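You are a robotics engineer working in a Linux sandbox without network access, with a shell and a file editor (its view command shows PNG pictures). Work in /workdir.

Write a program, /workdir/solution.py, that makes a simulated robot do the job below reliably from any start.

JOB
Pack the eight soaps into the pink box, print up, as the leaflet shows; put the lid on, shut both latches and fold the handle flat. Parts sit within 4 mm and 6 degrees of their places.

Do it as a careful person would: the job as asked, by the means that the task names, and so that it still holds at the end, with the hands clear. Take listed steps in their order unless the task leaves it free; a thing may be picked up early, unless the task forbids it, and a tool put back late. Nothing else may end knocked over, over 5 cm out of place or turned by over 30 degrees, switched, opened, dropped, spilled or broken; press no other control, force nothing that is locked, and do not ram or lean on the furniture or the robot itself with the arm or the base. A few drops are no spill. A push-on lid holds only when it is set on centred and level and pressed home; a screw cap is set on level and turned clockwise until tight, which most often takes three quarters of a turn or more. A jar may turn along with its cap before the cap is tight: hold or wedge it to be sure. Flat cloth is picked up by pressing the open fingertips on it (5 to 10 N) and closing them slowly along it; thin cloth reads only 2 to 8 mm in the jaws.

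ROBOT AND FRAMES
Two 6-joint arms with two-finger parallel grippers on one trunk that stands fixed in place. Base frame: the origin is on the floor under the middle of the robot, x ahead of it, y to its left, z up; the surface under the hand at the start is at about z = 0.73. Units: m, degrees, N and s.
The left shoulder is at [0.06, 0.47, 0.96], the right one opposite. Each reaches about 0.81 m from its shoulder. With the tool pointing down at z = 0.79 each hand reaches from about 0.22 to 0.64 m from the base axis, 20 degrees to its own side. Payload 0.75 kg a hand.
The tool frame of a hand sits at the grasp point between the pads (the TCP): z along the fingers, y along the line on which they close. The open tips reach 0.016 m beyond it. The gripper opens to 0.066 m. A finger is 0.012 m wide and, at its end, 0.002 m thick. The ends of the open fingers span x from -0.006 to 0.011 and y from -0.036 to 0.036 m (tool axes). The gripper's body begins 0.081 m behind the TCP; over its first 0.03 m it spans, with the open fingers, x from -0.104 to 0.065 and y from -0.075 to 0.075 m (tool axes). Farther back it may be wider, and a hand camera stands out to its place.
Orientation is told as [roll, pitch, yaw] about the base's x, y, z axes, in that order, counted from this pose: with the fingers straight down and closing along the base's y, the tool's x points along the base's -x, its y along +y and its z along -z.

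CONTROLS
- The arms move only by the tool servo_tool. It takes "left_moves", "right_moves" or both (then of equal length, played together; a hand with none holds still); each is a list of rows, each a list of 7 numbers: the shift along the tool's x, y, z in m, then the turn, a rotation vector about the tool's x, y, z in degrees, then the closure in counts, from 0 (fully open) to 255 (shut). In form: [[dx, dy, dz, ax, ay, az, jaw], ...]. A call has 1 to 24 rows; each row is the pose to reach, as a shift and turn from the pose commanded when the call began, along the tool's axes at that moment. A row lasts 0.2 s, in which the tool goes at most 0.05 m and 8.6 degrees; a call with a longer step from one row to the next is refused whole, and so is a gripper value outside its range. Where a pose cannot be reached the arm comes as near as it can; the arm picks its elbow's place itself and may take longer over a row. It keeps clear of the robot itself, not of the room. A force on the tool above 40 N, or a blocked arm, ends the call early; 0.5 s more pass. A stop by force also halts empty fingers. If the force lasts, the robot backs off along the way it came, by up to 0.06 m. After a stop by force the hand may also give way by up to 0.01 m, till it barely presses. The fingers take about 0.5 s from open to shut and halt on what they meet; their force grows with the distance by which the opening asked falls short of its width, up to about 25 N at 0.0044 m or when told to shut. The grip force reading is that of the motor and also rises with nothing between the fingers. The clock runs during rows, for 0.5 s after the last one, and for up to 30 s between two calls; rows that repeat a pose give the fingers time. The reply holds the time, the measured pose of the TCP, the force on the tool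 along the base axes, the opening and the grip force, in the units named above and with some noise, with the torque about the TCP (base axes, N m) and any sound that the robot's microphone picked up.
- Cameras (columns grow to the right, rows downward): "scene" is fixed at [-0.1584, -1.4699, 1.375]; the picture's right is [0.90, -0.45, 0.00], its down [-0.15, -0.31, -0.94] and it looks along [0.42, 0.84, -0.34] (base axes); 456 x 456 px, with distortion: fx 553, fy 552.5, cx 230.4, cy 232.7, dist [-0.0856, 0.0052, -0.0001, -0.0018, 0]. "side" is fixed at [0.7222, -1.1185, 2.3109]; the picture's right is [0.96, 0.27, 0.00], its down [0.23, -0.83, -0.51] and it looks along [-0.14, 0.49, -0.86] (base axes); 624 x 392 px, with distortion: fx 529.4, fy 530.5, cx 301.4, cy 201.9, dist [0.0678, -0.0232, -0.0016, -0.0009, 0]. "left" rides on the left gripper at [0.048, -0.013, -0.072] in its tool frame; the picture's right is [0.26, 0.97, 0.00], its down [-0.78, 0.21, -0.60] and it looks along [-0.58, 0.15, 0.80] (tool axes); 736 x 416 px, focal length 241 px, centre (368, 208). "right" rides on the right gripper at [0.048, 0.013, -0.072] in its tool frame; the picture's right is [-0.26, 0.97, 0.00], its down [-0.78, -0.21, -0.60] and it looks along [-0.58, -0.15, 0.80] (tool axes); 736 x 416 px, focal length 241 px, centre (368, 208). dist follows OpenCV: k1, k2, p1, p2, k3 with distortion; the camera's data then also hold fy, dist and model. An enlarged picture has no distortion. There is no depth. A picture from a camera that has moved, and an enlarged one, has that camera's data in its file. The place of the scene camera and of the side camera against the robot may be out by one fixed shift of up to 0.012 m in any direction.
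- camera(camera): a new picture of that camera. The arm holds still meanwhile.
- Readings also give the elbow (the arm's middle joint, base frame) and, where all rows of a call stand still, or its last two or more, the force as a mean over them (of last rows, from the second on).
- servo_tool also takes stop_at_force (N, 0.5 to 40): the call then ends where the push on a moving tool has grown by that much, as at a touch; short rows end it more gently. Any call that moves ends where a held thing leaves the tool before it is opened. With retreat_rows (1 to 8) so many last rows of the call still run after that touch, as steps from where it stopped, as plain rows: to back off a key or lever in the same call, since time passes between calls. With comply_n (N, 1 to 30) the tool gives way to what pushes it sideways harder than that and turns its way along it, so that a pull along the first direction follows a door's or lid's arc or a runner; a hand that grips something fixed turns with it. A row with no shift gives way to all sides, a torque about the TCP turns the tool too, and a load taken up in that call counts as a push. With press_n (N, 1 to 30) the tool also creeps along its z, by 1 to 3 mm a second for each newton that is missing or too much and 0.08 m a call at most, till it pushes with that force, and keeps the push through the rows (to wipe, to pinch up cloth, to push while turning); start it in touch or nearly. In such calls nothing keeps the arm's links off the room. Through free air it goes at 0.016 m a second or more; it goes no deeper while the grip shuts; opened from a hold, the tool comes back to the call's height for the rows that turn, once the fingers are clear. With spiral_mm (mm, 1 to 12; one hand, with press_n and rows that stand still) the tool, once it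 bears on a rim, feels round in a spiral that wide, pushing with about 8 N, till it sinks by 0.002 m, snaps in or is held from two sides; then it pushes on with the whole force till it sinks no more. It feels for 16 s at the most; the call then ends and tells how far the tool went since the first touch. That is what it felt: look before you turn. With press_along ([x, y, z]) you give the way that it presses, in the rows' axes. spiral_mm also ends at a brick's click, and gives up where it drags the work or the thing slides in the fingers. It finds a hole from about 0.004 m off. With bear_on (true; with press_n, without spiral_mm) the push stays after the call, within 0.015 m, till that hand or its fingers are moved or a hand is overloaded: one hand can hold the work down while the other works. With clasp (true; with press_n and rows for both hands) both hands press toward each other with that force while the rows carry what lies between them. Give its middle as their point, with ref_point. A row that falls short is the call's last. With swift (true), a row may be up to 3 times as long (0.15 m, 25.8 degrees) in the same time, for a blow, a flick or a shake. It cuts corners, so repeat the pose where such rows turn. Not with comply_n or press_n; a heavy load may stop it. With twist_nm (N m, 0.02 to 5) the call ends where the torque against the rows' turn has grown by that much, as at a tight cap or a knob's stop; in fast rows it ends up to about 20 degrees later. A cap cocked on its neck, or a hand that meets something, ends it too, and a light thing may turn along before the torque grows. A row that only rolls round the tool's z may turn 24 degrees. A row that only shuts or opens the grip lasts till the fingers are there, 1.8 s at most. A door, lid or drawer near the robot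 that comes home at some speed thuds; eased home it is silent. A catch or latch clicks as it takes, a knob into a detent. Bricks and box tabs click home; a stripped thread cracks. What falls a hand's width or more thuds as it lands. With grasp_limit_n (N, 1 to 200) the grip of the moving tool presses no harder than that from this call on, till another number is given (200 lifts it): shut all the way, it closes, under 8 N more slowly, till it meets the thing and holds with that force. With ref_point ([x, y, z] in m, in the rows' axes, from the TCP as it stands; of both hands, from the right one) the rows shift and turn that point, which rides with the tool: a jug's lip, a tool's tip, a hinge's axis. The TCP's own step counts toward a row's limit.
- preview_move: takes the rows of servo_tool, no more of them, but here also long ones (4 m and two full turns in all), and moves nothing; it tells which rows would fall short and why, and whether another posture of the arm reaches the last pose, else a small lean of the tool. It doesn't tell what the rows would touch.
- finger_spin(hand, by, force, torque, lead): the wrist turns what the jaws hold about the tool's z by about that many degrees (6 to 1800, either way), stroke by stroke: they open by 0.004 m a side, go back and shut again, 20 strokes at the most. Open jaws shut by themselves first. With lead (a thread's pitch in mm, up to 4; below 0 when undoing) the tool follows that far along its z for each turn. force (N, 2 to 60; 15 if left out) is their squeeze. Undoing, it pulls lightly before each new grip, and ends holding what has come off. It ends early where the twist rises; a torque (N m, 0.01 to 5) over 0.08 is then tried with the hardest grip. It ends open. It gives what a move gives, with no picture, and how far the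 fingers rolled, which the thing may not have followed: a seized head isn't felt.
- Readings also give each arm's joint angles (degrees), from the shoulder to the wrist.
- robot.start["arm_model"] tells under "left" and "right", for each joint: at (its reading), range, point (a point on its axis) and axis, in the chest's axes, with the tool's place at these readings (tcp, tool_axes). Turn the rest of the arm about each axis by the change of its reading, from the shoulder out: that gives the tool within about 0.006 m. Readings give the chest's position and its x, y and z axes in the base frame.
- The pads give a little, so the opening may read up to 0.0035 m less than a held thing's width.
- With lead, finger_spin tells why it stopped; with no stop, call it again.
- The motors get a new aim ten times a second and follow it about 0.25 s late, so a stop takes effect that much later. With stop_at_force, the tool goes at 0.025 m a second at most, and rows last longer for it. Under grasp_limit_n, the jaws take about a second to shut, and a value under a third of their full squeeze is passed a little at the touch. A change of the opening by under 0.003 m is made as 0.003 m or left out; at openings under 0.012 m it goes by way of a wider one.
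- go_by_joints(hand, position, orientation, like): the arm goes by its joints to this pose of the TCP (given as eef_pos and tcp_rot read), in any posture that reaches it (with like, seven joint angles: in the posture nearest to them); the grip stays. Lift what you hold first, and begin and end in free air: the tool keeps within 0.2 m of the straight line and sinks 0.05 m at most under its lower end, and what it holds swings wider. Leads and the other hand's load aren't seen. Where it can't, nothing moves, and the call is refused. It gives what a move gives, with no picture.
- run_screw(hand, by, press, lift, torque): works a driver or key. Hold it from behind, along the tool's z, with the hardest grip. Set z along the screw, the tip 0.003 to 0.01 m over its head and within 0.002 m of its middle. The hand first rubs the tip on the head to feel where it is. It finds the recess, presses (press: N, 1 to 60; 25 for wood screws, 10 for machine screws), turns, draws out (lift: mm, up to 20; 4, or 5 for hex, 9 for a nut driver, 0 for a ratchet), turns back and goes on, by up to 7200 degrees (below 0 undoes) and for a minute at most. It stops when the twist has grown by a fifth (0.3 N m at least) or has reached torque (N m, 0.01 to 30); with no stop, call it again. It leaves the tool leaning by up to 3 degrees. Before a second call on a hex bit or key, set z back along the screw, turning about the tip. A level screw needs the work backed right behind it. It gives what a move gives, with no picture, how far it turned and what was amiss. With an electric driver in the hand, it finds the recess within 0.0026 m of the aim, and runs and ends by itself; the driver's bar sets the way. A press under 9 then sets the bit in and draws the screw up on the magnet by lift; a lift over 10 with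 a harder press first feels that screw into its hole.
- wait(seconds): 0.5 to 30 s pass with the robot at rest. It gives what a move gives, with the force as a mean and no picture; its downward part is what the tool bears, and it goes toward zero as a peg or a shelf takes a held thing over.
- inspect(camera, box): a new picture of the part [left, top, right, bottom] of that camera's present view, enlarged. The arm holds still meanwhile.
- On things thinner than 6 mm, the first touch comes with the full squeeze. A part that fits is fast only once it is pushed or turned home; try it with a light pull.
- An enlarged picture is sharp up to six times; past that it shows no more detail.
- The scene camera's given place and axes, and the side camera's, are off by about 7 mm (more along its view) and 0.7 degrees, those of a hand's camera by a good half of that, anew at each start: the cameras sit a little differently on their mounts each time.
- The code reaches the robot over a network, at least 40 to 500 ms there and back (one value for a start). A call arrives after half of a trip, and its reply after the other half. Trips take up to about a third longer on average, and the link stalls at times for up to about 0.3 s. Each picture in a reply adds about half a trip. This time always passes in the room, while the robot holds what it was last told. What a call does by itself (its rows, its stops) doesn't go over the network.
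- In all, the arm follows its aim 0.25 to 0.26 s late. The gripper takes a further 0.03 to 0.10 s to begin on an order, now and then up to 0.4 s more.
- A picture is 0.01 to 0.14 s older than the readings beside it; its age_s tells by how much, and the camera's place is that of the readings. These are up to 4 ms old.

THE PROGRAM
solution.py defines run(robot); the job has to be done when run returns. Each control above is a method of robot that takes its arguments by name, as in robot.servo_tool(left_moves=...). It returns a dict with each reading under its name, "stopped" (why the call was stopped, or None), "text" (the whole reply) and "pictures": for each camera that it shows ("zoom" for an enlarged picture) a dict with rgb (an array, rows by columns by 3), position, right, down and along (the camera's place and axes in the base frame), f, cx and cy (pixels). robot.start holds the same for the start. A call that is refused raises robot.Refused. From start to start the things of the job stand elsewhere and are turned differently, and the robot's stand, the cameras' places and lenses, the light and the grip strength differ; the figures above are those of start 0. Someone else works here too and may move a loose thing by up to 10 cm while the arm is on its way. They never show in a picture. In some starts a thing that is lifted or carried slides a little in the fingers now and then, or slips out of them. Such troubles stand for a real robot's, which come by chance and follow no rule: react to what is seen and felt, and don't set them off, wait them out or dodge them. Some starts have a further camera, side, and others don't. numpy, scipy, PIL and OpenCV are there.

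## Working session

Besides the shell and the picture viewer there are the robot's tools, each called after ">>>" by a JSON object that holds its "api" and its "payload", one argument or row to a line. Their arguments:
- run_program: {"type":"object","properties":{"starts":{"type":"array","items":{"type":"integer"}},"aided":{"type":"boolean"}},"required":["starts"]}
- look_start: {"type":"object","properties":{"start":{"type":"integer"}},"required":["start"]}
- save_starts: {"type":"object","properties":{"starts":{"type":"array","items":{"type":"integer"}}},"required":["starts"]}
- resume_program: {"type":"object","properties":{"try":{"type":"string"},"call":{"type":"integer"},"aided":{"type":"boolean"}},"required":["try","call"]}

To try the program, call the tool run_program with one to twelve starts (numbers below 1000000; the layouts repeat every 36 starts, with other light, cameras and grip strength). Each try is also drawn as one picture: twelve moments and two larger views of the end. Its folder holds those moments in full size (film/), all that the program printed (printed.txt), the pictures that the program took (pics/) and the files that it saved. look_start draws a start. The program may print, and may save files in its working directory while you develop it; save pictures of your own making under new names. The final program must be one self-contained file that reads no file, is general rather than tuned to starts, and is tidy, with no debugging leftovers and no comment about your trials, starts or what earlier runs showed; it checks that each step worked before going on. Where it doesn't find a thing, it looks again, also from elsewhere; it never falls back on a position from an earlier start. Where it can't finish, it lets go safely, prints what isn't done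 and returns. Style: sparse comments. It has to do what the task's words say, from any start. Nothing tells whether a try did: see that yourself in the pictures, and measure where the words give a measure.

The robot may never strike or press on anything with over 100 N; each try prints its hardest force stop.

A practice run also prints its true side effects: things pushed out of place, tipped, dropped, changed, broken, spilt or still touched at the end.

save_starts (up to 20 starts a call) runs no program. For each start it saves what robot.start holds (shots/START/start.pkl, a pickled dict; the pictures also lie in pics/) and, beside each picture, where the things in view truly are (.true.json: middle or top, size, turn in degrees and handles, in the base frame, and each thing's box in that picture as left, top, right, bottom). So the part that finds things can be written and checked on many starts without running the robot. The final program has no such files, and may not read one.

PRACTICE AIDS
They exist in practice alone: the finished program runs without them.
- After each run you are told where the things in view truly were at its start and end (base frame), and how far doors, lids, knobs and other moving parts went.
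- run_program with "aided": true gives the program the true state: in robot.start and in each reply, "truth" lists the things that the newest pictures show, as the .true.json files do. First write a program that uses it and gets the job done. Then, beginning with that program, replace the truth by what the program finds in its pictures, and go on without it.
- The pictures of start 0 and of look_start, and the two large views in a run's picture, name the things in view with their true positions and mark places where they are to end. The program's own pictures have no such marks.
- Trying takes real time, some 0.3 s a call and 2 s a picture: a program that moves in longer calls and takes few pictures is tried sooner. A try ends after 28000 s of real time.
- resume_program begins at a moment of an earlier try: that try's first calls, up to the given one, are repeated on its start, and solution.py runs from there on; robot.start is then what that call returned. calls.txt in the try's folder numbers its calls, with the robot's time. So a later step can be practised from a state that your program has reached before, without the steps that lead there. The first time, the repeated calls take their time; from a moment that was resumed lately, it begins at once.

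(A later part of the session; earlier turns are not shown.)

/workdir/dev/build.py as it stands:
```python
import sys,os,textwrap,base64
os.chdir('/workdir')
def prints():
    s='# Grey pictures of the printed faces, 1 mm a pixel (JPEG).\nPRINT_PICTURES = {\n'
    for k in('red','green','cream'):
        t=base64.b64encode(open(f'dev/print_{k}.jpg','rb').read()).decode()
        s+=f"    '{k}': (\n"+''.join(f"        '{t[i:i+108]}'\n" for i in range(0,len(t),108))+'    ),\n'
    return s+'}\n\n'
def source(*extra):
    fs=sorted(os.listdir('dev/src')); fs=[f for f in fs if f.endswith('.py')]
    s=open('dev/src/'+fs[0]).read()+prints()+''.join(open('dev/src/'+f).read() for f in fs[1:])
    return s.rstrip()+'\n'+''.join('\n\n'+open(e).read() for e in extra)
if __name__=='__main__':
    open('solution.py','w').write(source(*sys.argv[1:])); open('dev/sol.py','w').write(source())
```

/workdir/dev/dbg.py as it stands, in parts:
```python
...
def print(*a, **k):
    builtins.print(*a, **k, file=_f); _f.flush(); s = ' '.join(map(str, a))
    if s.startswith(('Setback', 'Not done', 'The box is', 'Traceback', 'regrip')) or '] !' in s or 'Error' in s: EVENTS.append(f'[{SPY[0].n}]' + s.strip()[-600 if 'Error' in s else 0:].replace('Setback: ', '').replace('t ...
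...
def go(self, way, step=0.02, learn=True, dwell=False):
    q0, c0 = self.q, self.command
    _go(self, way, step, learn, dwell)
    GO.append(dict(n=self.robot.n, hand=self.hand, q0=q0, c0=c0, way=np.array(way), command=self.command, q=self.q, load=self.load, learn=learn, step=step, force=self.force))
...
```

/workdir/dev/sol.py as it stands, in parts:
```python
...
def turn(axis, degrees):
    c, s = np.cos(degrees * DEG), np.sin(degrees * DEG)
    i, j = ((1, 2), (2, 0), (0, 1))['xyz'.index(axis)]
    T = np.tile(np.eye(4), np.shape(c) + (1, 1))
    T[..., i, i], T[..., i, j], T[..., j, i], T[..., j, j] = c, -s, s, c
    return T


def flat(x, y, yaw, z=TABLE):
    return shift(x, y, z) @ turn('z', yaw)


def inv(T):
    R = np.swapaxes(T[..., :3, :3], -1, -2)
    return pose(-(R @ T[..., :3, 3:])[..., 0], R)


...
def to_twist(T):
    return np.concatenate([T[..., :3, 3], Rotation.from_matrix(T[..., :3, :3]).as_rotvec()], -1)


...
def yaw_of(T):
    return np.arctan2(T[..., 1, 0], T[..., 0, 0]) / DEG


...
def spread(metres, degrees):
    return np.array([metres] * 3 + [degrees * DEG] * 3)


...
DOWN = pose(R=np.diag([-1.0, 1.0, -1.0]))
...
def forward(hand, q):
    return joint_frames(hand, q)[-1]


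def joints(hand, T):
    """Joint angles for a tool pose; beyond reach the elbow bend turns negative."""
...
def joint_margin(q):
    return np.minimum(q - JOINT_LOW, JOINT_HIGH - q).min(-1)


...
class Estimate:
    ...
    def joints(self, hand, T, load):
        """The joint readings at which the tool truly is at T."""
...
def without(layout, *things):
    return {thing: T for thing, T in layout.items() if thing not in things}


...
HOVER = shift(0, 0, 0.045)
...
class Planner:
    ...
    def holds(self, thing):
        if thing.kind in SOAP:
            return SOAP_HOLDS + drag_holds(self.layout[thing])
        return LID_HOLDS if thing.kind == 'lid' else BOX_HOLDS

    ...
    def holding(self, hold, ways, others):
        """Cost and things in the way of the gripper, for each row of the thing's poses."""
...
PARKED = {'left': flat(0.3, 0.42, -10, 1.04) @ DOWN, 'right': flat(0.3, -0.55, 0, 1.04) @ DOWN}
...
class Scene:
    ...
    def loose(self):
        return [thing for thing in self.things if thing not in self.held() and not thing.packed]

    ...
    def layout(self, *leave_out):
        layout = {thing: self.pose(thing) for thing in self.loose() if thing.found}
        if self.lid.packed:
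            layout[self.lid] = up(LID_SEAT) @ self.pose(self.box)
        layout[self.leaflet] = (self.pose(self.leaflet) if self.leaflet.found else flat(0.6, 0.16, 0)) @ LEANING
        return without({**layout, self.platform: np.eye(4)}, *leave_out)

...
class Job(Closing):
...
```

>>> {"api": "run_program", "payload": {
  "starts": [155,140,142,143,146,147,122,123,127,128,136,139],
  "aided": true
}}

```text
start 155: the program ran to its end; ended at 472 s after 228 calls; force stops 0; side effects: none; picture: runs/026_start155/film.png
truly, at the start (base frame, m): storage box middle [0.622, -0.324, 0.805], turned -167.0 degrees; soap pack middle [0.386, 0.2, 0.747], turned 65.0 degrees; soap pack middle [0.601, -0.091, 0.747], turned -89.0 degrees; soap pack middle [0.695, 0.166, 0.745], turned -107.0 degrees; soap pack middle [0.389, -0.134, 0.752], turned 81.0 degrees; soap pack middle [0.586, 0.184, 0.752], turned -88.0 degrees; soap pack middle [0.51, -0.058, 0.747], turned -85.0 degrees; soap pack middle [0.68, -0.099, 0.747], turned 94.0 degrees; soap pack middle [0.5, 0.09, 0.745], turned -81.0 degrees; soap box lid middle [0.578, -0.658, 0.741], turned -93.0 degrees; pink box right latch middle [0.47, -0.358, 0.841], turned to 168.0 degrees (shut 0.0, open 168.0)
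truly, at the end (base frame, m): storage box middle [0.423, -0.302, 0.805], turned 98.0 degrees; soap pack middle [0.413, -0.232, 0.75], turned 7.0 degrees; soap pack middle [0.601, -0.091, 0.747], turned -89.0 degrees; soap pack middle [0.695, 0.166, 0.745], turned -107.0 degrees; soap pack middle [0.424, -0.302, 0.755], turned 8.0 degrees; soap pack middle [0.586, 0.184, 0.752], turned -88.0 degrees; soap pack middle [0.434, -0.373, 0.75], turned -173.0 degrees; soap pack middle [0.68, -0.099, 0.747], turned 94.0 degrees; soap pack middle [0.466, 0.164, 0.745], turned 0.0 degrees; soap box lid middle [0.578, -0.658, 0.741], turned -93.0 degrees; pink box left latch middle [0.445, -0.456, 0.841], turned to 167.9 degrees (shut 0.0, open 168.0); soap lid carry handle middle [0.578, -0.658, 0.773], turned to 90.0 degrees (shut 0.0, open 90.0)
truly, parts that move: pink box right latch turns from 0 (shut) to 168 (open) degrees: 168 at the start, 167.9 to 168 on the way, 167.9 at the end; soap lid carry handle turns from 0 (shut) to 90 (open) degrees: 90 at the start, 90 to 90 on the way, 90 at the end; pink box left latch turns from 0 (shut) to 168 (open) degrees: 167.9 at the start, 167.9 to 167.9 on the way, 167.9 at the end
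[131]regrip [0.    9.    0.005] 0.005137241867804648; [202]cream soap lies elsewhere; [225]no red soap comes within reach; [225]no red soap comes within reach; [225]no red soap comes within reach; [225]no red soap comes within reach; [225]no red soap comes within reach; [225]no red soap comes within reach; [225]no red soap comes within reach; [225]no red soap comes within reach; [225]no red soap comes within reach; [228]Not done: packing soaps, putting lid on, seating lid, shutting latches, folding handle wall 537

start 140: the program ran to its end; ended at 1120 s after 609 calls; force stops 0; side effects: none; picture: runs/026_start140/film.png
truly, at the start (base frame, m): storage box middle [0.555, -0.303, 0.805], turned 46.0 degrees; soap pack middle [0.305, 0.222, 0.747], turned -94.0 degrees; soap pack middle [0.486, 0.036, 0.747], turned -92.0 degrees; soap pack middle [0.59, 0.228, 0.745], turned 109.0 degrees; soap pack middle [0.295, -0.048, 0.752], turned -76.0 degrees; soap pack middle [0.47, 0.175, 0.752], turned -92.0 degrees; soap pack middle [0.392, -0.009, 0.747], turned -97.0 degrees; soap pack middle [0.616, -0.006, 0.747], turned -83.0 degrees; soap pack middle [0.392, 0.152, 0.745], turned -86.0 degrees; soap box lid middle [0.443, -0.609, 0.741], turned 3.0 degrees; pink box left latch middle [0.446, -0.414, 0.841], turned to 168.0 degrees (shut 0.0, open 168.0)
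truly, at the end (base frame, m): storage box middle [0.453, -0.279, 0.805], turned 97.0 degrees; soap pack middle [0.461, -0.35, 0.785], turned 8.0 degrees; soap pack middle [0.447, -0.208, 0.75], turned -173.0 degrees; soap pack middle [0.445, -0.21, 0.818], turned 7.0 degrees; soap pack middle [0.453, -0.279, 0.799], turned -173.0 degrees; soap pack middle [0.453, -0.28, 0.755], turned 7.0 degrees; soap pack middle [0.463, -0.349, 0.75], turned -174.0 degrees; soap pack middle [0.446, -0.21, 0.785], turned 7.0 degrees; soap pack middle [0.462, -0.349, 0.818], turned -173.0 degrees; soap box lid middle [0.453, -0.278, 0.88], turned -83.0 degrees; pink box left latch middle [0.473, -0.441, 0.87], turned to 0.0 degrees (shut 0.0, open 168.0); soap lid carry handle middle [0.428, -0.281, 0.887], turned to -0.0 degrees (shut 0.0, open 90.0)
truly, parts that move: pink box left latch turns from 0 (shut) to 168 (open) degrees: 168 at the start, 0 to 168 on the way, 0 at the end; soap lid carry handle turns from 0 (shut) to 90 (open) degrees: 90 at the start, -0 to 92 on the way, -0 at the end; pink box right latch turns from 0 (shut) to 168 (open) degrees: 168 at the start, -0 to 168 on the way, 0 at the end
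[64]regrip [0.    9.    0.005] 0.005137241867804648; [136]green soap lies elsewhere; [247]a finger landed on red soap; [260][260] ! stopped in row 8 (right hand): held thing left tool; commanded pose is now measured one; [260]right arm was stopped; [355]a finger landed on green soap; [534][534] ! heard: click; [563][563] ! heard: click; [609]Not done: centring a red soap, centring a red soap, centring a cream soap wall 982

start 142: the program ran to its end; ended at 404 s after 244 calls; force stops 0; side effects: none; picture: runs/026_start142/film.png
truly, at the start (base frame, m): storage box middle [0.392, -0.137, 0.805], turned -90.0 degrees; soap pack middle [0.223, 0.287, 0.747], turned -82.0 degrees; soap pack middle [0.433, 0.105, 0.747], turned -90.0 degrees; soap pack middle [0.539, 0.306, 0.745], turned -75.0 degrees; soap pack middle [0.241, -0.072, 0.752], turned -82.0 degrees; soap pack middle [0.43, 0.249, 0.752], turned -82.0 degrees; soap pack middle [0.271, 0.117, 0.747], turned 129.0 degrees; soap pack middle [0.542, 0.128, 0.747], turned -108.0 degrees; soap pack middle [0.322, 0.263, 0.745], turned -98.0 degrees; soap box lid middle [0.536, -0.511, 0.741], turned 138.0 degrees; pink box left latch middle [0.392, 0.019, 0.841], turned to 168.0 degrees (shut 0.0, open 168.0); pink box right latch middle [0.393, -0.292, 0.841], turned to 168.0 degrees (shut 0.0, open 168.0)
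truly, at the end (base frame, m): storage box middle [0.42, -0.232, 0.805], turned -82.0 degrees; soap pack middle [0.223, 0.287, 0.747], turned -82.0 degrees; soap pack middle [0.411, -0.163, 0.75], turned 9.0 degrees; soap pack middle [0.539, 0.306, 0.745], turned -75.0 degrees; soap pack middle [0.241, -0.072, 0.752], turned -82.0 degrees; soap pack middle [0.42, -0.233, 0.755], turned 9.0 degrees; soap pack middle [0.432, -0.305, 0.75], turned 9.0 degrees; soap pack middle [0.431, -0.303, 0.785], turned -172.0 degrees; soap pack middle [0.322, 0.263, 0.745], turned -98.0 degrees; soap box lid middle [0.536, -0.511, 0.741], turned 138.0 degrees; pink box right latch middle [0.442, -0.387, 0.841], turned to 168.0 degrees (shut 0.0, open 168.0); soap lid carry handle middle [0.536, -0.511, 0.773], turned to 90.0 degrees (shut 0.0, open 90.0)
truly, parts that move: pink box left latch turns from 0 (shut) to 168 (open) degrees: 168 at the start, 168 to 168 on the way, 168 at the end; pink box right latch turns from 0 (shut) to 168 (open) degrees: 168 at the start, 168 to 168 on the way, 168 at the end; soap lid carry handle turns from 0 (shut) to 90 (open) degrees: 90 at the start, 90 to 90 on the way, 90 at the end
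[66]regrip [0. 9. 0.] 0.005137241867804648; [242]no red soap comes within reach; [242]no red soap comes within reach; [242]no red soap comes within reach; [242]no red soap comes within reach; [242]no red soap comes within reach; [242]no red soap comes within reach; [242]no red soap comes within reach; [242]no red soap comes within reach; [242]no red soap comes within reach; [242]no red soap comes within reach; [244]Not done: packing soaps, putting lid on, seating lid, shutting latches, folding handle wall 427

start 143: the program ran to its end; ended at 928 s after 580 calls; force stops 1, the hardest at 40 N; side effects: none; picture: runs/026_start143/film.png
truly, at the start (base frame, m): storage box middle [0.325, -0.233, 0.805], turned -88.0 degrees; soap pack middle [0.229, 0.176, 0.747], turned -91.0 degrees; soap pack middle [0.373, 0.046, 0.747], turned 91.0 degrees; soap pack middle [0.547, 0.309, 0.745], turned -118.0 degrees; soap pack middle [0.255, 0.033, 0.752], turned 81.0 degrees; soap pack middle [0.429, 0.271, 0.752], turned -105.0 degrees; soap pack middle [0.567, -0.188, 0.747], turned 92.0 degrees; soap pack middle [0.502, 0.001, 0.747], turned -101.0 degrees; soap pack middle [0.31, 0.176, 0.745], turned -91.0 degrees; soap box lid middle [0.426, -0.59, 0.741], turned -176.0 degrees; pink box left latch middle [0.321, -0.077, 0.841], turned to 168.0 degrees (shut 0.0, open 168.0); pink box right latch middle [0.329, -0.389, 0.841], turned to 168.0 degrees (shut 0.0, open 168.0)
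truly, at the end (base frame, m): storage box middle [0.401, -0.261, 0.805], turned -82.0 degrees; soap pack middle [0.41, -0.33, 0.785], turned 8.0 degrees; soap pack middle [0.41, -0.33, 0.75], turned 7.0 degrees; soap pack middle [0.41, -0.33, 0.818], turned 8.0 degrees; soap pack middle [0.401, -0.261, 0.755], turned 9.0 degrees; soap pack middle [0.4, -0.261, 0.799], turned 8.0 degrees; soap pack middle [0.392, -0.189, 0.75], turned 8.0 degrees; soap pack middle [0.392, -0.191, 0.785], turned -173.0 degrees; soap pack middle [0.392, -0.191, 0.818], turned 8.0 degrees; soap box lid middle [0.399, -0.262, 0.88], turned 98.0 degrees; pink box right latch middle [0.422, -0.422, 0.87], turned to 0.0 degrees (shut 0.0, open 168.0); soap lid carry handle middle [0.424, -0.258, 0.887], turned to -0.0 degrees (shut 0.0, open 90.0)
truly, parts that move: pink box left latch turns from 0 (shut) to 168 (open) degrees: 168 at the start, -0 to 168 on the way, 0 at the end; pink box right latch turns from 0 (shut) to 168 (open) degrees: 168 at the start, -0 to 168 on the way, 0 at the end; soap lid carry handle turns from 0 (shut) to 90 (open) degrees: 90 at the start, -0 to 90 on the way, -0 at the end
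[78]regrip [0.    9.    0.005] 0.005137241867804648; [193][193] ! stopped in row 6 (left hand): force on tool passed its limit at 40 N (readings are from after stop); commanded pose is now measured one; [193]left arm was stopped; [199]red soap lies elsewhere; [212][212] ! heard: thud; [212][212] ! stopped in row 7 (right hand): held thing left tool; commanded pose is now measured one; [212]right arm was stopped; [227][227] ! right hand out of reach, approached as far as arm can: row 1 (row 1: arm would meet robot's body; short by 0.003 m and 0.0 degrees); [492][492] ! heard: click; [521]a latch has not shut; [546][546] ! heard: click; [562]handle is not flat; [580]The box is packed and shut. wall 850

start 146: the program ran to its end; ended at 1174 s after 588 calls; force stops 0; side effects: none; picture: runs/026_start146/film.png
truly, at the start (base frame, m): storage box middle [0.499, -0.145, 0.805], turned -91.0 degrees; soap pack middle [0.331, 0.215, 0.747], turned -85.0 degrees; soap pack middle [0.342, 0.06, 0.747], turned 88.0 degrees; soap pack middle [0.634, 0.251, 0.745], turned -95.0 degrees; soap pack middle [0.336, -0.162, 0.752], turned 99.0 degrees; soap pack middle [0.535, 0.267, 0.752], turned -90.0 degrees; soap pack middle [0.458, 0.117, 0.747], turned -74.0 degrees; soap pack middle [0.597, 0.101, 0.747], turned -60.0 degrees; soap pack middle [0.448, 0.318, 0.745], turned 82.0 degrees; soap box lid middle [0.504, -0.517, 0.741], turned 29.0 degrees; pink box right latch middle [0.497, -0.301, 0.841], turned to 168.0 degrees (shut 0.0, open 168.0)
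truly, at the end (base frame, m): storage box middle [0.428, -0.233, 0.805], turned -82.0 degrees; soap pack middle [0.438, -0.303, 0.785], turned 8.0 degrees; soap pack middle [0.438, -0.304, 0.75], turned 9.0 degrees; soap pack middle [0.42, -0.164, 0.818], turned 9.0 degrees; soap pack middle [0.428, -0.233, 0.755], turned 9.0 degrees; soap pack middle [0.428, -0.234, 0.799], turned -170.0 degrees; soap pack middle [0.419, -0.163, 0.75], turned 10.0 degrees; soap pack middle [0.419, -0.164, 0.785], turned -172.0 degrees; soap pack middle [0.439, -0.303, 0.818], turned 8.0 degrees; soap box lid middle [0.427, -0.232, 0.88], turned -82.0 degrees; pink box right latch middle [0.452, -0.394, 0.87], turned to 0.0 degrees (shut 0.0, open 168.0); soap lid carry handle middle [0.402, -0.236, 0.887], turned to -0.0 degrees (shut 0.0, open 90.0)
truly, parts that move: pink box right latch turns from 0 (shut) to 168 (open) degrees: 168 at the start, 0 to 168 on the way, 0 at the end; soap lid carry handle turns from 0 (shut) to 90 (open) degrees: 90 at the start, -0 to 92 on the way, -0 at the end; pink box left latch turns from 0 (shut) to 168 (open) degrees: 168 at the start, 0 to 168 on the way, 0 at the end
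[94]regrip [0. 9. 0.] 0.005061574460594978; [392]cream soap lies elsewhere; [505][505] ! heard: click; [533][533] ! heard: click; [550]handle is not flat; [588]The box is packed and shut. wall 948

start 147: the program ran to its end; ended at 963 s after 530 calls; force stops 0; side effects: none; picture: runs/026_start147/film.png
truly, at the start (base frame, m): storage box middle [0.426, -0.316, 0.805], turned 0.0 degrees; soap pack middle [0.297, 0.18, 0.747], turned -107.0 degrees; soap pack middle [0.573, -0.158, 0.747], turned 172.0 degrees; soap pack middle [0.576, 0.201, 0.745], turned -102.0 degrees; soap pack middle [0.276, -0.054, 0.752], turned 108.0 degrees; soap pack middle [0.473, 0.17, 0.752], turned -96.0 degrees; soap pack middle [0.421, -0.021, 0.747], turned 70.0 degrees; soap pack middle [0.535, 0.004, 0.747], turned -104.0 degrees; soap pack middle [0.385, 0.168, 0.745], turned -90.0 degrees; soap box lid middle [0.395, -0.603, 0.741], turned 82.0 degrees; pink box left latch middle [0.27, -0.317, 0.841], turned to 168.0 degrees (shut 0.0, open 168.0)
truly, at the end (base frame, m): storage box middle [0.45, -0.246, 0.805], turned 97.0 degrees; soap pack middle [0.458, -0.317, 0.785], turned 7.0 degrees; soap pack middle [0.443, -0.177, 0.75], turned -173.0 degrees; soap pack middle [0.46, -0.317, 0.818], turned 7.0 degrees; soap pack middle [0.451, -0.246, 0.755], turned 7.0 degrees; soap pack middle [0.45, -0.247, 0.799], turned 7.0 degrees; soap pack middle [0.443, -0.177, 0.785], turned 7.0 degrees; soap pack middle [0.46, -0.318, 0.75], turned 7.0 degrees; soap pack middle [0.443, -0.176, 0.818], turned -173.0 degrees; soap box lid middle [0.451, -0.245, 0.88], turned -84.0 degrees; pink box left latch middle [0.469, -0.408, 0.87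], turned to 0.0 degrees (shut 0.0, open 168.0); soap lid carry handle middle [0.426, -0.248, 0.887], turned to -0.0 degrees (shut 0.0, open 90.0)
truly, parts that move: pink box left latch turns from 0 (shut) to 168 (open) degrees: 168 at the start, 0 to 168 on the way, 0 at the end; soap lid carry handle turns from 0 (shut) to 90 (open) degrees: 90 at the start, -0 to 92 on the way, -0 at the end; pink box right latch turns from 0 (shut) to 168 (open) degrees: 167.9 at the start, -0 to 167.9 on the way, 0 at the end
[122]regrip [0.    9.    0.005] 0.005137241867804648; [463][463] ! heard: click; [492][492] ! heard: click; [530]The box is packed and shut. wall 830

start 122: the program ran to its end; ended at 1064 s after 649 calls; force stops 0; side effects: none; picture: runs/026_start122/film.png
truly, at the start (base frame, m): storage box middle [0.411, -0.313, 0.805], turned 177.0 degrees; soap pack middle [0.232, 0.173, 0.747], turned -94.0 degrees; soap pack middle [0.426, 0.032, 0.747], turned -81.0 degrees; soap pack middle [0.531, 0.154, 0.745], turned -87.0 degrees; soap pack middle [0.23, 0.017, 0.752], turned -80.0 degrees; soap pack middle [0.434, 0.193, 0.752], turned 89.0 degrees; soap pack middle [0.442, -0.114, 0.747], turned -119.0 degrees; soap pack middle [0.548, -0.041, 0.747], turned 92.0 degrees; soap pack middle [0.327, 0.141, 0.745], turned -92.0 degrees; soap box lid middle [0.49, -0.62, 0.741], turned 149.0 degrees; pink box right latch middle [0.255, -0.306, 0.841], turned to 168.0 degrees (shut 0.0, open 168.0); pink box left latch middle [0.567, -0.32, 0.841], turned to 168.0 degrees (shut 0.0, open 168.0); leaflet middle [0.717, 0.164, 0.863], turned -93.0 degrees
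truly, at the end (base frame, m): storage box middle [0.412, -0.286, 0.805], turned 98.0 degrees; soap pack middle [0.422, -0.356, 0.785], turned -171.0 degrees; soap pack middle [0.421, -0.355, 0.75], turned 9.0 degrees; soap pack middle [0.421, -0.355, 0.818], turned -172.0 degrees; soap pack middle [0.411, -0.288, 0.799], turned 9.0 degrees; soap pack middle [0.412, -0.286, 0.755], turned 8.0 degrees; soap pack middle [0.403, -0.216, 0.75], turned 8.0 degrees; soap pack middle [0.404, -0.218, 0.785], turned -171.0 degrees; soap pack middle [0.403, -0.217, 0.818], turned 9.0 degrees; soap box lid middle [0.412, -0.287, 0.88], turned 98.0 degrees; pink box left latch middle [0.435, -0.447, 0.87], turned to 0.0 degrees (shut 0.0, open 168.0); soap lid carry handle middle [0.436, -0.283, 0.887], turned to -0.0 degrees (shut 0.0, open 90.0)
truly, parts that move: pink box right latch turns from 0 (shut) to 168 (open) degrees: 168 at the start, -0 to 168 on the way, 0 at the end; pink box left latch turns from 0 (shut) to 168 (open) degrees: 168 at the start, 0 to 168 on the way, 0 at the end; soap lid carry handle turns from 0 (shut) to 90 (open) degrees: 90 at the start, -0 to 91.5 on the way, -0 at the end
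[61][61] ! stopped in row 8 (right hand): held thing left tool; commanded pose is now measured one; [61]right arm was stopped; [105]regrip [0. 9. 0.] 0.003992130790013773; [565][565] ! heard: click; [598]a latch has not shut; [625][625] ! heard: click; [649]Not done: centring a red soap, centring a red soap, centring a red soap, centring a cream soap wall 988

start 123: the program ran to its end; ended at 1069 s after 656 calls; force stops 0; side effects: none; picture: runs/026_start123/film.png
truly, at the start (base frame, m): storage box middle [0.452, -0.234, 0.805], turned 15.0 degrees; soap pack middle [0.297, 0.239, 0.747], turned -98.0 degrees; soap pack middle [0.498, -0.029, 0.747], turned 10.0 degrees; soap pack middle [0.647, 0.282, 0.745], turned 81.0 degrees; soap pack middle [0.283, 0.039, 0.752], turned -100.0 degrees; soap pack middle [0.497, 0.258, 0.752], turned -140.0 degrees; soap pack middle [0.386, 0.038, 0.747], turned -88.0 degrees; soap pack middle [0.628, 0.052, 0.747], turned -103.0 degrees; soap pack middle [0.383, 0.17, 0.745], turned -94.0 degrees; soap box lid middle [0.569, -0.6, 0.741], turned -36.0 degrees; pink box left latch middle [0.301, -0.274, 0.841], turned to 168.0 degrees (shut 0.0, open 168.0)
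truly, at the end (base frame, m): storage box middle [0.652, -0.185, 0.805], turned 103.0 degrees; soap pack middle [0.667, -0.255, 0.785], turned 13.0 degrees; soap pack middle [0.668, -0.256, 0.75], turned -167.0 degrees; soap pack middle [0.651, -0.185, 0.755], turned -167.0 degrees; soap pack middle [0.652, -0.185, 0.799], turned 14.0 degrees; soap pack middle [0.636, -0.117, 0.75], turned -167.0 degrees; soap pack middle [0.635, -0.118, 0.785], turned 12.0 degrees; soap pack middle [0.668, -0.255, 0.818], turned 13.0 degrees; soap box lid middle [0.654, -0.185, 0.88], turned -77.0 degrees
truly, parts that move: pink box left latch turns from 0 (shut) to 168 (open) degrees: 168 at the start, 0 to 168 on the way, 0 at the end; soap lid carry handle turns from 0 (shut) to 90 (open) degrees: 90 at the start, 88.2 to 92 on the way, 92 at the end; pink box right latch turns from 0 (shut) to 168 (open) degrees: 168 at the start, -0 to 168 on the way, 0 at the end
[91]regrip [0.    9.    0.005] 0.005137241867804648; [402][402] ! stopped in row 9 (right hand): held thing left tool; commanded pose is now measured one; [402]right arm was stopped; [500][500] ! heard: click; [529][529] ! heard: click; [549]handle is not seen; [558]handle is not seen; [569]handle is not seen; [579]handle is not flat; [595]handle is not flat; [608]handle is not flat; [614]right arm cannot reach; [621]right arm cannot reach; [635]right arm cannot reach; [654]right arm cannot reach; [656]Not done: folding handle, centring a red soap, centring a red soap, centring a red soap, centring a red soap, centring a cream soap wall 912

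start 127: the program ran to its end; ended at 1044 s after 651 calls; force stops 0; side effects: none; picture: runs/026_start127/film.png
truly, at the start (base frame, m): storage box middle [0.489, -0.207, 0.805], turned -104.0 degrees; soap pack middle [0.386, 0.242, 0.747], turned 79.0 degrees; soap pack middle [0.572, 0.084, 0.747], turned -100.0 degrees; soap pack middle [0.695, 0.169, 0.745], turned -75.0 degrees; soap pack middle [0.386, 0.064, 0.752], turned -86.0 degrees; soap pack middle [0.576, 0.225, 0.752], turned -78.0 degrees; soap pack middle [0.473, 0.059, 0.747], turned -95.0 degrees; soap pack middle [0.686, -0.327, 0.747], turned -89.0 degrees; soap pack middle [0.485, 0.214, 0.745], turned -94.0 degrees; soap box lid middle [0.62, -0.621, 0.741], turned 114.0 degrees; pink box right latch middle [0.452, -0.358, 0.841], turned to 168.0 degrees (shut 0.0, open 168.0)
truly, at the end (base frame, m): storage box middle [0.435, -0.265, 0.805], turned -83.0 degrees; soap pack middle [0.426, -0.195, 0.75], turned 8.0 degrees; soap pack middle [0.443, -0.335, 0.785], turned -173.0 degrees; soap pack middle [0.427, -0.196, 0.818], turned 8.0 degrees; soap pack middle [0.435, -0.265, 0.799], turned -172.0 degrees; soap pack middle [0.434, -0.266, 0.755], turned -172.0 degrees; soap pack middle [0.443, -0.337, 0.75], turned -173.0 degrees; soap pack middle [0.426, -0.196, 0.785], turned 7.0 degrees; soap pack middle [0.444, -0.336, 0.818], turned 8.0 degrees; soap box lid middle [0.436, -0.264, 0.88], turned 97.0 degrees; pink box right latch middle [0.456, -0.427, 0.87], turned to 0.0 degrees (shut 0.0, open 168.0); soap lid carry handle middle [0.461, -0.26, 0.887], turned to -0.0 degrees (shut 0.0, open 90.0)
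truly, parts that move: pink box right latch turns from 0 (shut) to 168 (open) degrees: 168 at the start, 0 to 168 on the way, 0 at the end; soap lid carry handle turns from 0 (shut) to 90 (open) degrees: 90 at the start, -0 to 90 on the way, -0 at the end; pink box left latch turns from 0 (shut) to 168 (open) degrees: 168 at the start, -0 to 168 on the way, 0 at the end
[106]regrip [0. 9. 0.] 0.004242813872334009; [204][204] ! stopped in row 4 (right hand): held thing left tool; commanded pose is now measured one; [204]right arm was stopped; [567][567] ! heard: click; [593]a latch has not shut; [619][619] ! heard: click; [651]The box is packed and shut. wall 898

start 128: the program ran to its end; ended at 1059 s after 660 calls; force stops 0; side effects: none; picture: runs/026_start128/film.png
truly, at the start (base frame, m): storage box middle [0.433, -0.252, 0.805], turned -154.0 degrees; soap pack middle [0.24, 0.259, 0.747], turned -120.0 degrees; soap pack middle [0.414, 0.066, 0.747], turned -88.0 degrees; soap pack middle [0.517, 0.195, 0.745], turned -102.0 degrees; soap pack middle [0.243, 0.035, 0.752], turned 88.0 degrees; soap pack middle [0.422, 0.214, 0.752], turned -87.0 degrees; soap pack middle [0.327, 0.039, 0.747], turned -92.0 degrees; soap pack middle [0.527, 0.061, 0.747], turned -153.0 degrees; soap pack middle [0.336, 0.205, 0.745], turned -91.0 degrees; soap box lid middle [0.401, -0.593, 0.741], turned 30.0 degrees; pink box right latch middle [0.293, -0.32, 0.841], turned to 168.0 degrees (shut 0.0, open 168.0); leaflet middle [0.73, 0.176, 0.863], turned -96.0 degrees
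truly, at the end (base frame, m): storage box middle [0.41, -0.256, 0.805], turned 98.0 degrees; soap pack middle [0.401, -0.187, 0.75], turned -173.0 degrees; soap pack middle [0.402, -0.187, 0.818], turned 7.0 degrees; soap pack middle [0.41, -0.255, 0.799], turned 7.0 degrees; soap pack middle [0.419, -0.326, 0.75], turned -173.0 degrees; soap pack middle [0.4, -0.186, 0.785], turned 8.0 degrees; soap pack middle [0.42, -0.325, 0.818], turned 8.0 degrees; soap box lid middle [0.411, -0.255, 0.88], turned -83.0 degrees; pink box left latch middle [0.432, -0.417, 0.87], turned to 0.0 degrees (shut 0.0, open 168.0); soap lid carry handle middle [0.387, -0.259, 0.887], turned to -0.0 degrees (shut 0.0, open 90.0)
truly, parts that move: pink box right latch turns from 0 (shut) to 168 (open) degrees: 168 at the start, 0 to 168 on the way, 0 at the end; soap lid carry handle turns from 0 (shut) to 90 (open) degrees: 90 at the start, -0 to 92 on the way, -0 at the end; pink box left latch turns from 0 (shut) to 168 (open) degrees: 168 at the start, -0 to 168 on the way, 0 at the end
[67]regrip [0.    9.    0.005] 0.005137241867804648; [126]red soap does not go down; [196][196] ! left hand out of reach, approached as far as arm can: row 1 (row 1: arm would meet robot's body; short by 0.005 m and 0.0 degrees); [196]a finger landed on red soap; [210][210] ! left hand out of reach, approached as far as arm can: row 4 (row 4: arm would meet robot's body; short by 0.004 m and 0.0 degrees); [479]lid does not go down; [559][559] ! heard: click; [591]a latch has not shut; [616][616] ! heard: click; [660]The box is packed and shut. wall 962

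start 136: the program ran to its end; ended at 1629 s after 889 calls; force stops 0; side effects: none; picture: runs/026_start136/film.png
truly, at the start (base frame, m): storage box middle [0.488, -0.218, 0.805], turned -91.0 degrees; soap pack middle [0.335, 0.2, 0.747], turned -79.0 degrees; soap pack middle [0.699, -0.201, 0.747], turned -89.0 degrees; soap pack middle [0.621, 0.227, 0.745], turned -101.0 degrees; soap pack middle [0.322, -0.039, 0.752], turned 91.0 degrees; soap pack middle [0.526, 0.224, 0.752], turned -82.0 degrees; soap pack middle [0.442, 0.029, 0.747], turned 93.0 degrees; soap pack middle [0.57, 0.049, 0.747], turned 40.0 degrees; soap pack middle [0.43, 0.212, 0.745], turned -103.0 degrees; soap box lid middle [0.549, -0.617, 0.741], turned 144.0 degrees; pink box right latch middle [0.485, -0.374, 0.841], turned to 168.0 degrees (shut 0.0, open 168.0)
truly, at the end (base frame, m): storage box middle [0.434, -0.366, 0.805], turned 94.0 degrees; soap pack middle [0.429, -0.291, 0.75], turned 7.0 degrees; soap pack middle [0.428, -0.292, 0.785], turned 5.0 degrees; soap pack middle [0.43, -0.293, 0.818], turned 5.0 degrees; soap pack middle [0.433, -0.364, 0.755], turned 5.0 degrees; soap pack middle [0.433, -0.364, 0.799], turned 5.0 degrees; soap pack middle [0.438, -0.435, 0.785], turned -176.0 degrees; soap pack middle [0.44, -0.433, 0.818], turned 5.0 degrees; soap box lid middle [0.433, -0.369, 0.886], turned 94.0 degrees; pink box left latch middle [0.446, -0.532, 0.869], turned to 11.5 degrees (shut 0.0, open 168.0); soap lid carry handle middle [0.433, -0.37, 0.918], turned to 88.3 degrees (shut 0.0, open 90.0); pink box right latch middle [0.423, -0.211, 0.841], turned to 168.0 degrees (shut 0.0, open 168.0)
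truly, parts that move: pink box right latch turns from 0 (shut) to 168 (open) degrees: 168 at the start, 163.4 to 168 on the way, 168 at the end; soap lid carry handle turns from 0 (shut) to 90 (open) degrees: 90 at the start, 88.3 to 90.6 on the way, 88.3 at the end; pink box left latch turns from 0 (shut) to 168 (open) degrees: 168 at the start, -0 to 168 on the way, 11.5 at the end
[81]red soap lies elsewhere; [87]red soap lies elsewhere; [92]red soap lies elsewhere; [98]red soap lies elsewhere; [144]regrip [0. 9. 0.] 0.005137241867804648; [196]something is in way at red soap; [465]cream soap lies elsewhere; [468]cream soap lies elsewhere; [586][586] ! heard: click; [624]a latch has not shut; [661]a latch has not shut; [696]a latch has not shut; [732]a latch has not shut; [768]a latch has not shut; [792]a latch has not shut; [827]a latch has not shut; [855]a latch has not shut; [887]a latch is out of reach; [887]a latch is out of reach; [889]Not done: shutting latches, folding handle, centring a red soap, centring a red soap, centring a red soap, centring a red soap, centring a green soap, centring a cream soap, centring a green soap, centring a cream soap wall 1316

start 139: the program ran to its end; ended at 1098 s after 708 calls; force stops 0; side effects: none; picture: runs/026_start139/film.png
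truly, at the start (base frame, m): storage box middle [0.51, -0.192, 0.805], turned 179.0 degrees; soap pack middle [0.329, 0.337, 0.747], turned -91.0 degrees; soap pack middle [0.523, 0.161, 0.747], turned -88.0 degrees; soap pack middle [0.637, 0.394, 0.745], turned 85.0 degrees; soap pack middle [0.324, 0.151, 0.752], turned -86.0 degrees; soap pack middle [0.469, 0.32, 0.752], turned -74.0 degrees; soap pack middle [0.432, 0.168, 0.747], turned -82.0 degrees; soap pack middle [0.641, 0.063, 0.747], turned -64.0 degrees; soap pack middle [0.5, 0.016, 0.745], turned 26.0 degrees; soap box lid middle [0.492, -0.525, 0.741], turned -73.0 degrees; pink box right latch middle [0.354, -0.19, 0.841], turned to 168.0 degrees (shut 0.0, open 168.0)
truly, at the end (base frame, m): storage box middle [0.427, -0.272, 0.805], turned 97.0 degrees; soap pack middle [0.419, -0.204, 0.785], turned -173.0 degrees; soap pack middle [0.436, -0.343, 0.75], turned -174.0 degrees; soap pack middle [0.436, -0.343, 0.818], turned -173.0 degrees; soap pack middle [0.427, -0.273, 0.755], turned 7.0 degrees; soap pack middle [0.427, -0.273, 0.799], turned -173.0 degrees; soap pack middle [0.419, -0.204, 0.75], turned -173.0 degrees; soap box lid middle [0.427, -0.273, 0.88], turned 97.0 degrees; pink box left latch middle [0.448, -0.434, 0.87], turned to 0.0 degrees (shut 0.0, open 168.0); soap lid carry handle middle [0.451, -0.27, 0.887], turned to -0.0 degrees (shut 0.0, open 90.0)
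truly, parts that move: pink box right latch turns from 0 (shut) to 168 (open) degrees: 168 at the start, 0 to 168 on the way, 0 at the end; soap lid carry handle turns from 0 (shut) to 90 (open) degrees: 90 at the start, -0 to 92 on the way, -0 at the end; pink box left latch turns from 0 (shut) to 168 (open) degrees: 167.8 at the start, -0 to 168 on the way, 0 at the end
[146]regrip [0. 9. 0.] 0.004799799798912888; [225]green soap lies elsewhere; [598][598] ! heard: click; [632]a latch has not shut; [658]a latch has not shut; [682][682] ! heard: click; [708]Not done: centring a red soap, centring a red soap, centring a red soap, centring a red soap, centring a green soap, centring a cream soap, centring a green soap, centring a cream soap wall 970
```

```bash
cd /workdir/dev && cat lt.py t_plan.py; ls ../runs/026_start155/*.pkl | tr '\n' ' '; grep -n "^move\|Setback" ../runs/026_start155/log.txt | head -30; grep -n "^move\|Setback" ../runs/026_start142/log.txt | head -30
```

```text
import sys,re,glob
r,a,b=sys.argv[1],int(sys.argv[2]),int(sys.argv[3]); on=False
for l in open(glob.glob(f'/workdir/runs/{r}*')[0]+'/log.txt'):
    m=re.match(r'\s*\[(\d+)\]',l)
    if m: on=a<=int(m[1])<=b
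    if on: print(l.rstrip()[:170])
import sys,pickle,time; sys.path[:0]=['/workdir/dev','/workdir']
from sol import *; from layouts import truth
KIND={35:'red',44:'green',30:'cream'}
def world(s):
    E=Estimate(); L={}
    for t in truth(s):
        k={'soap pack':KIND.get(round(t.get('size',[0,0,0])[2]*1000)),'storage box':'box','soap box lid':'lid'}.get(t['name'])
        if k: th=E.new_thing(k); L[th]=flat(t['centre'][0]+.008,t['centre'][1],t['yaw'],th.z)
    front=min(apply(T,BODY[t.kind][:20] if t.kind=='box' else BODY[t.kind])[:,0].min() for t,T in L.items())
    back=max(apply(T,BODY[t.kind])[:,0].max() for t,T in L.items() if T[1,3]>-.1)
    L[E.new_thing('leaflet')]=flat(back+.012,.16,0)@LEANING
    L[E.new_thing('platform')]=np.eye(4)
    return E,L,front
if __name__=='__main__':
  for s in map(int,sys.argv[1:]):
    E,L,front=world(s); box=[t for t in L if t.kind=='box'][0]; log=[]; t0=time.time()
    def do(m):
        log.append(f'{m.thing.kind[0]}:{m.hold.how[0]}{m.hold.hand[0].upper()}'+(f'({m.goal[0,3]:.2f},{m.goal[1,3]:.2f},{yaw_of(m.goal):.0f})' if m.thing.kind in('box','lid') else '')); L[m.thing]=m.goal
    ok=True
    for i in range(10):
        P=Planner(E,L,front); g=P.places(box,np.arange(.38,.53,.02),np.arange(-.32,-.21,.02),[82,90,98,-82,-90,-98]); g=g[handy(shift(.015,-.012)@g)]
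        if handy(L[box]) and not any(P.stranded(t,box,L[box]) for t in L if t.kind in SOAP): break
        m=P.toward_box_place(box,g,12*norm(g[:,:2,3]-[.43,-.27])+np.abs(wrap(yaw_of(g)-95,180))/20)
        if m is None: ok=False; log.append('NOBOX'); break
        do(m)
    else: ok=False
    for k,grip in [('red',(15,.016,.013))]*2+[('green',(9,.007,.013))]+[(k,(0,0,.015)) for k in('red','red','green','cream','cream')]:
        if not ok: break
        for i in range(8):
            m=Planner(E,L,front).toward_pick([t for t in L if t.kind==k],either_way('carry',['right'],[(grip_pose(*grip),1)]),[box])
            if m is None: ok=False; log.append('NO'+k); break
            if m.goal is None: log.append(k.upper()[0]+'!'); del L[m.thing]; break
            do(m)
        else: ok=False
    for i in range(8):
        if not ok: break
        m=Planner(E,L,front).toward_pick([t for t in L if t.kind=='lid'],LID_HOLDS,[box])
        if m is None: ok=False; log.append('NOLID'); break
        if m.goal is None: break
        do(m)
    print(s,ok,f'{time.time()-t0:.0f}s',' '.join(log),flush=True)
../runs/026_start155/go.pkl ../runs/026_start155/log.pkl ../runs/026_start155/s131.pkl ../runs/026_start155/s150.pkl ../runs/026_start155/s175.pkl ../runs/026_start155/s198.pkl ../runs/026_start155/s28.pkl 10:move box slide right [ 0.639 -0.318] [ 0.544 -0.363] -12.0
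13:move green carry right [ 0.401 -0.13 ] [ 0.39 -0.03] 90.0
17:move box slide right [ 0.542 -0.366] [ 0.44 -0.3 ] -82.0
20:move green carry right [ 0.39  -0.028] [ 0.39 -0.63] 90.0
24:move red carry left [0.394 0.202] [0.37 0.02] 90.0
67:move cream carry left [0.508 0.093] [0.47 0.13] 0.0
69:Setback: the cream soap lies elsewhere
70:move cream carry left [0.501 0.15 ] [0.47 0.17] 0.0
74:Setback: no red soap comes within reach
75:Setback: no red soap comes within reach
76:Setback: no red soap comes within reach
77:Setback: no red soap comes within reach
78:Setback: no red soap comes within reach
79:Setback: no red soap comes within reach
80:Setback: no red soap comes within reach
81:Setback: no red soap comes within reach
82:Setback: no red soap comes within reach
10:move box slide right [ 0.389 -0.16 ] [ 0.42 -0.26] 98.0
32:move red carry left [0.426 0.099] [0.37 0.02] 60.0
47:move green carry left [0.427 0.244] [0.35 0.02] 60.0
63:move red carry left [0.541 0.108] [0.33 0.  ] -60.0
77:Setback: no red soap comes within reach
78:Setback: no red soap comes within reach
79:Setback: no red soap comes within reach
80:Setback: no red soap comes within reach
81:Setback: no red soap comes within reach
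82:Setback: no red soap comes within reach
83:Setback: no red soap comes within reach
84:Setback: no red soap comes within reach
85:Setback: no red soap comes within reach
86:Setback: no red soap comes within reach
```

```bash
cd /workdir/dev && ls ../runs/026_start142/*.pkl | tr '\n' ' '; cat > ld.py <<'EOF'
import sys,pickle,glob; sys.path[:0]=['/workdir/dev']
import sol; from sol import *
np.set_printoptions(suppress=True, precision=3, linewidth=170)
def load(run,n):
    class U(pickle.Unpickler):
        def find_class(s,m,n): return getattr(sol,n) if n in ('Job','Arm','Thing','Estimate','Scene') else super().find_class(m,n)
    job=Job.__new__(Job); job.__dict__=U(open(glob.glob(f'/workdir/runs/{run}*')[0]+f'/s{n}.pkl','rb')).load(); job.pose=job.estimate.pose
    return job
def show(job):
    for t,T in job.layout().items(): print(t.kind,T[:2,3],yaw_of(T).round())
    print('front',job.front, 'failures',len(job.failures))
EOF
cat > t50.py <<'EOF'
from ld import *
job=load('026_start142',242 if len(sys.argv)<2 else sys.argv[1]); show(job)
P=Planner(job.estimate,job.layout(),job.front,job.failures)
red=[t for t in job.loose() if t.kind=='red'][0]
L=job.layout()
for h in P.holds(red):
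    c,b=P.holding(h,L[red][None,None],without(L,red))
    T=L[red]@h.grip
    q=job.estimate.joints(h.hand,np.stack([T,HOVER@T]),0.2)
    if h.hand=='left': print(h.how,h.hand,round(h.cost,2),c,[t.kind for t,x in zip(without(L,red),b[0]) if x],q[0].round(),q[1].round())
print(job.estimate.x[:28].round(3)); print(job.estimate.x[28:56].round(3))
EOF
python t50.py
```

```text
../runs/026_start142/go.pkl ../runs/026_start142/log.pkl ../runs/026_start142/s141.pkl ../runs/026_start142/s190.pkl ../runs/026_start142/s242.pkl ../runs/026_start142/s28.pkl ../runs/026_start142/s66.pkl ../runs/026_start142/s88.pkl box [ 0.413 -0.251] 97.0
lid [ 0.762 -0.054] 90.0
red [0.218 0.287] -83.0
cream [0.546 0.29 ] -76.0
green [ 0.23  -0.075] -83.0
cream [0.329 0.251] -100.0
leaflet [0.724 0.11 ] 0.0
platform [0. 0.] 0.0
front 0.18462699881874967 failures 0
carry left 1.0 [0.538] ['platform'] [-48.  67. 134.   2.  27.  31.] [-48.  77. 133.   2.  37.  31.]
carry left 1.0 [0.523] ['platform'] [ -46.   67.  134.    5.   28. -150.] [ -46.   77.  132.    4.   39. -149.]
carry left 1.25 [0.945] ['platform'] [-39.  70. 144. -52.  14.  92.] [-39.  82. 142. -25.  24.  64.]
carry left 1.25 [0.812] ['platform'] [ -52.   60.  123.   14.   46. -163.] [ -52.   68.  122.   12.   55. -161.]
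carry left 1.5 [inf] [] [ -26.   67.  151. -112.   29.  165.] [-26.  82. 150. -80.  26. 128.]
carry left 1.5 [0.98] ['platform'] [ -56.   51.  112.   16.   64. -168.] [ -56.   58.  112.   15.   71. -166.]
carry left 1.91 [inf] [] [ -12.   59.  154. -114.   44. -177.] [-12.  77. 155. -95.  40. 158.]
carry left 1.91 [inf] [] [ -59.   43.  102.   17.   76. -170.] [ -59.   50.  103.   16.   82. -168.]
drag left 2.67 [0.5] ['platform'] [-48.  66. 126.   2.  43.  -3.] [-48.  74. 125.   2.  53.  -3.]
drag left 2.75 [inf] [] [-48.  76. 146.   9.   8. -10.] [-48.  88. 144.   4.  22.  -4.]
drag left 3.0 [inf] [] [ -47.   74.  157.  178.   23. -178.] [ -48.   92.  155.  152.    5. -153.]
drag left 3.12 [inf] [] [ -43.   68.  164. -177.   44. -179.] [ -44.   94.  163. -175.   18.  177.]
drag left 3.18 [inf] [] [ -38.   60.  168. -173.   59. -177.] [ -38.   92.  168. -167.   28.  175.]
drag left 4.05 [inf] [] [ -31.   39.  169. -167.   87.  -80.] [ -32.   76.  172. -165.   55.  -89.]
drag left 2.92 [0.5] ['platform'] [-51.  66. 127.   7.  42.  15.] [-51.  74. 125.   6.  52.  16.]
drag left 3.0 [0.942] ['platform'] [-40.  76. 145. -37.  14.  67.] [-40.  88. 143. -18.  26.  47.]
drag left 3.25 [inf] [] [ -29.   73.  154. -118.   25.  159.] [-29.  89. 152. -74.  22. 111.]
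drag left 3.37 [inf] [] [ -17.   69.  159. -122.   39.  176.] [-17.  89. 158. -92.  32. 140.]
drag left 3.43 [inf] [] [  -7.   65.  160. -118.   46. -176.] [ -7.  86. 160. -93.  40. 152.]
drag left 4.3 [inf] [] [   4.   54.  160. -114.   55.  -74.] [   4.   76.  162.  -97.   49. -100.]
drag left 2.92 [0.376] ['platform'] [-44.  66. 126.  -3.  42. -20.] [-45.  74. 125.  -3.  52. -21.]
drag left 3.0 [0.896] ['platform'] [-55.  75. 144.  45.  15. -76.] [-55.  87. 142.  24.  26. -54.]
drag left 3.25 [inf] [] [ -65.   72.  153.  118.   27. -159.] [ -66.   88.  152.   78.   24. -116.]
drag left 3.37 [inf] [] [ -71.   68.  159.  129.   41. -178.] [ -72.   88.  159.  100.   32. -143.]
drag left 3.43 [inf] [] [-75.  63. 163. 132.  50. 172.] [ -76.   87.  163.  108.   38. -156.]
drag left 4.3 [inf] [] [ -85.   48.  164.  130.   64. -113.] [-86.  75. 166. 115.  51. -88.]
[ 1.426 -0.369 -0.273 -8.903  2.141  0.037  0.07  -0.104 -0.245 -0.464  0.    -0.001 -0.    -0.    -0.005  0.005 -0.006 -0.004  0.001 -0.003  0.     0.002 -0.     0.
  0.001 -0.     0.     0.   ]
[-1.602  0.43  -2.726 -0.363 -1.491  1.146 -0.057  0.135  0.898  1.52   0.     0.005  0.006 -0.005  0.013  0.002 -0.009  0.005 -0.    -0.005  0.027 -0.003  0.     0.
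  0.     0.     0.    -0.   ]
```

```bash
cd /workdir/dev && python lt.py 026_start143 178 232; echo; python lt.py 026_start128 186 222; sed -n 186,194p ../runs/026_start143/calls.txt | cut -c1-250
```

```text
   [179] r sees r0.95 g0.84  tip in red [  2.8   0.  -14.6] [   0.2    0.3 -179.9]
settled [ 0.2 -0.2  2.9] [-1.  -0.2 -0.6]
   [181] r sees r0.95 r0.88 g0.84
   [184] r sees b0.94 r0.84 r0.87 g0.85
PACKED 3 [ 0.1 -0.5] -0.7 true (array([ 0.7, -1.4, -0.5]), np.float64(-1.0))
-- checkpoint 184 cpu 38 wall 385
move red drag left [0.241 0.176] [0.261 0.016] -91.0
   [187] l sees r0.97
pressing [0.1 2.3 1. ] [-0.4  4.4 30.6] [-57.  54. 104.  -4.  52. -18.] [-0.3 -2.6  0.7  0.2 -1.2 -0.1]
dragging [  8.4 -35.4   1.1] [-2.8 10.  24.6]
dragging [ 12.6 -67.5   1.3] [-2.  11.3 24.3]
   [193] ! stopped in row 6 (left hand): the force on the tool passed its limit at 40 N (the readings are from after the stop); the commanded pose is now the measured one
Setback: the left arm was stopped
move red carry right [0.254 0.109] [0.27 0.04] -30.0
   [199] r sees r0.95
Setback: the red soap lies elsewhere
   [203] r sees r0.95 c0.92
   [211] r sees   tip in red [ -1.    0.1 -13.6] [  -0.     0.2 -179.7]
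   [212] ! heard: thud
   [212] ! stopped in row 7 (right hand): the held thing left the tool; the commanded pose is now the measured one
Setback: the right arm was stopped
   [217] l sees g0.95 c0.97 c0.93 r0.94
   [222] r sees r0.92
   [227] ! right hand out of reach, approached as far as the arm can: row 1 (row 1: the arm would meet the robot's body; short by 0.003 m and 0.0 degrees)

   [186] r sees r0.92  tip in green [  6.8  -0.1 -11.6] [ 0.  -9.2  0.1]
settled [ 0.5 -0.3  0.6] [-0.7 -0.3 -1. ]
   [188] r sees r0.91 g0.86
   [191] r sees b0.89 r0.85 r0.82 g0.85
PACKED 2 [-0.2  0.3] -0.3 true (array([0.1, 1. , 0. ]), np.float64(1.0))
-- checkpoint 191 cpu 32 wall 366
move red carry left [0.243 0.26 ] [0.27 0.04] 120.0
   [194] l sees r0.89
   [196] ! left hand out of reach, approached as far as the arm can: row 1 (row 1: the arm would meet the robot's body; short by 0.005 m and 0.0 degrees)
Setback: a finger landed on the red soap
move red carry left [0.243 0.26 ] [0.27 0.04] -60.0
   [201] l sees r0.77 c0.92
   [207] l sees c0.93  tip in red [  0.4  -0.2 -16.8] [ -0.6 -14.9   0. ]
   [209] l sees   tip in red [  0.6   0.1 -16.9] [ -0.2 -14.8   0.3]
   [210] ! left hand out of reach, approached as far as the arm can: row 4 (row 4: the arm would meet the robot's body; short by 0.004 m and 0.0 degrees)
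   [218] r sees r0.95
186 338.8 s servo_tool
187 338.9 s camera
188 340.3 s servo_tool
189 341.6 s servo_tool
190 342.7 s servo_tool
191 344.7 s servo_tool
192 346.6 s servo_tool
193 348.6 s servo_tool
194 350.3 s servo_tool
```

```bash
cd /workdir/dev && cat > r8.py <<'EOF'
@guarded
def run(robot):
    import re
    job = Job(robot); out = []
    rng = np.random.default_rng(int(abs(robot.start['left_eef_pos'][1]) * 1e4))
    for hand, ys in (('left', (0.0, 0.1, 0.2, 0.3)), ('right', (-0.15, -0.05, 0.03))):
        arm = job.arms[hand]
        other = job.arms['left' if hand == 'right' else 'right']
        other.go([joints(other.hand, PARKED[other.hand])], 0.045)
        arm.go([joints(hand, flat(0.32, ys[1], -45 if hand == 'left' else 45, 0.95) @ DOWN)], 0.045)
        for k in range(130):
            y, z = rng.choice(ys), rng.choice([0.745, 0.765, 0.79, 0.83])
            yaw = rng.uniform(-110, 110) + (-45 if hand == 'left' else 45); tilt = rng.choice([0, 0, 15, -10]); roll = rng.choice([0, 0, 12, -12])
            xs = 0.30 - 0.005 * np.arange(24)
            T = flat(xs, y, yaw, z) @ turn('x', roll) @ turn('y', -tilt) @ DOWN
            q = joints(hand, T)
            if joint_margin(q)[:16].min() < 0: continue
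            steps = to_twist(inv(forward(hand, arm.command)) @ T) / spread(1, 1)
            try: text = robot.r.preview_move(**{hand + '_moves': [[*map(float, s), 0.0] for s in steps]})['text']
            except robot.Refused as e: text = 'REFUSED ' + str(e)
            out.append((hand, y, z, yaw, tilt, roll, T, q, text))
    pickle.dump(out, open('probe.pkl', 'wb'))
    builtins.print(len(out), out[0][-1][:600])
EOF
cd .. && python dev/build.py dev/dbg.py dev/r8.py
```

```text
(no output)
```

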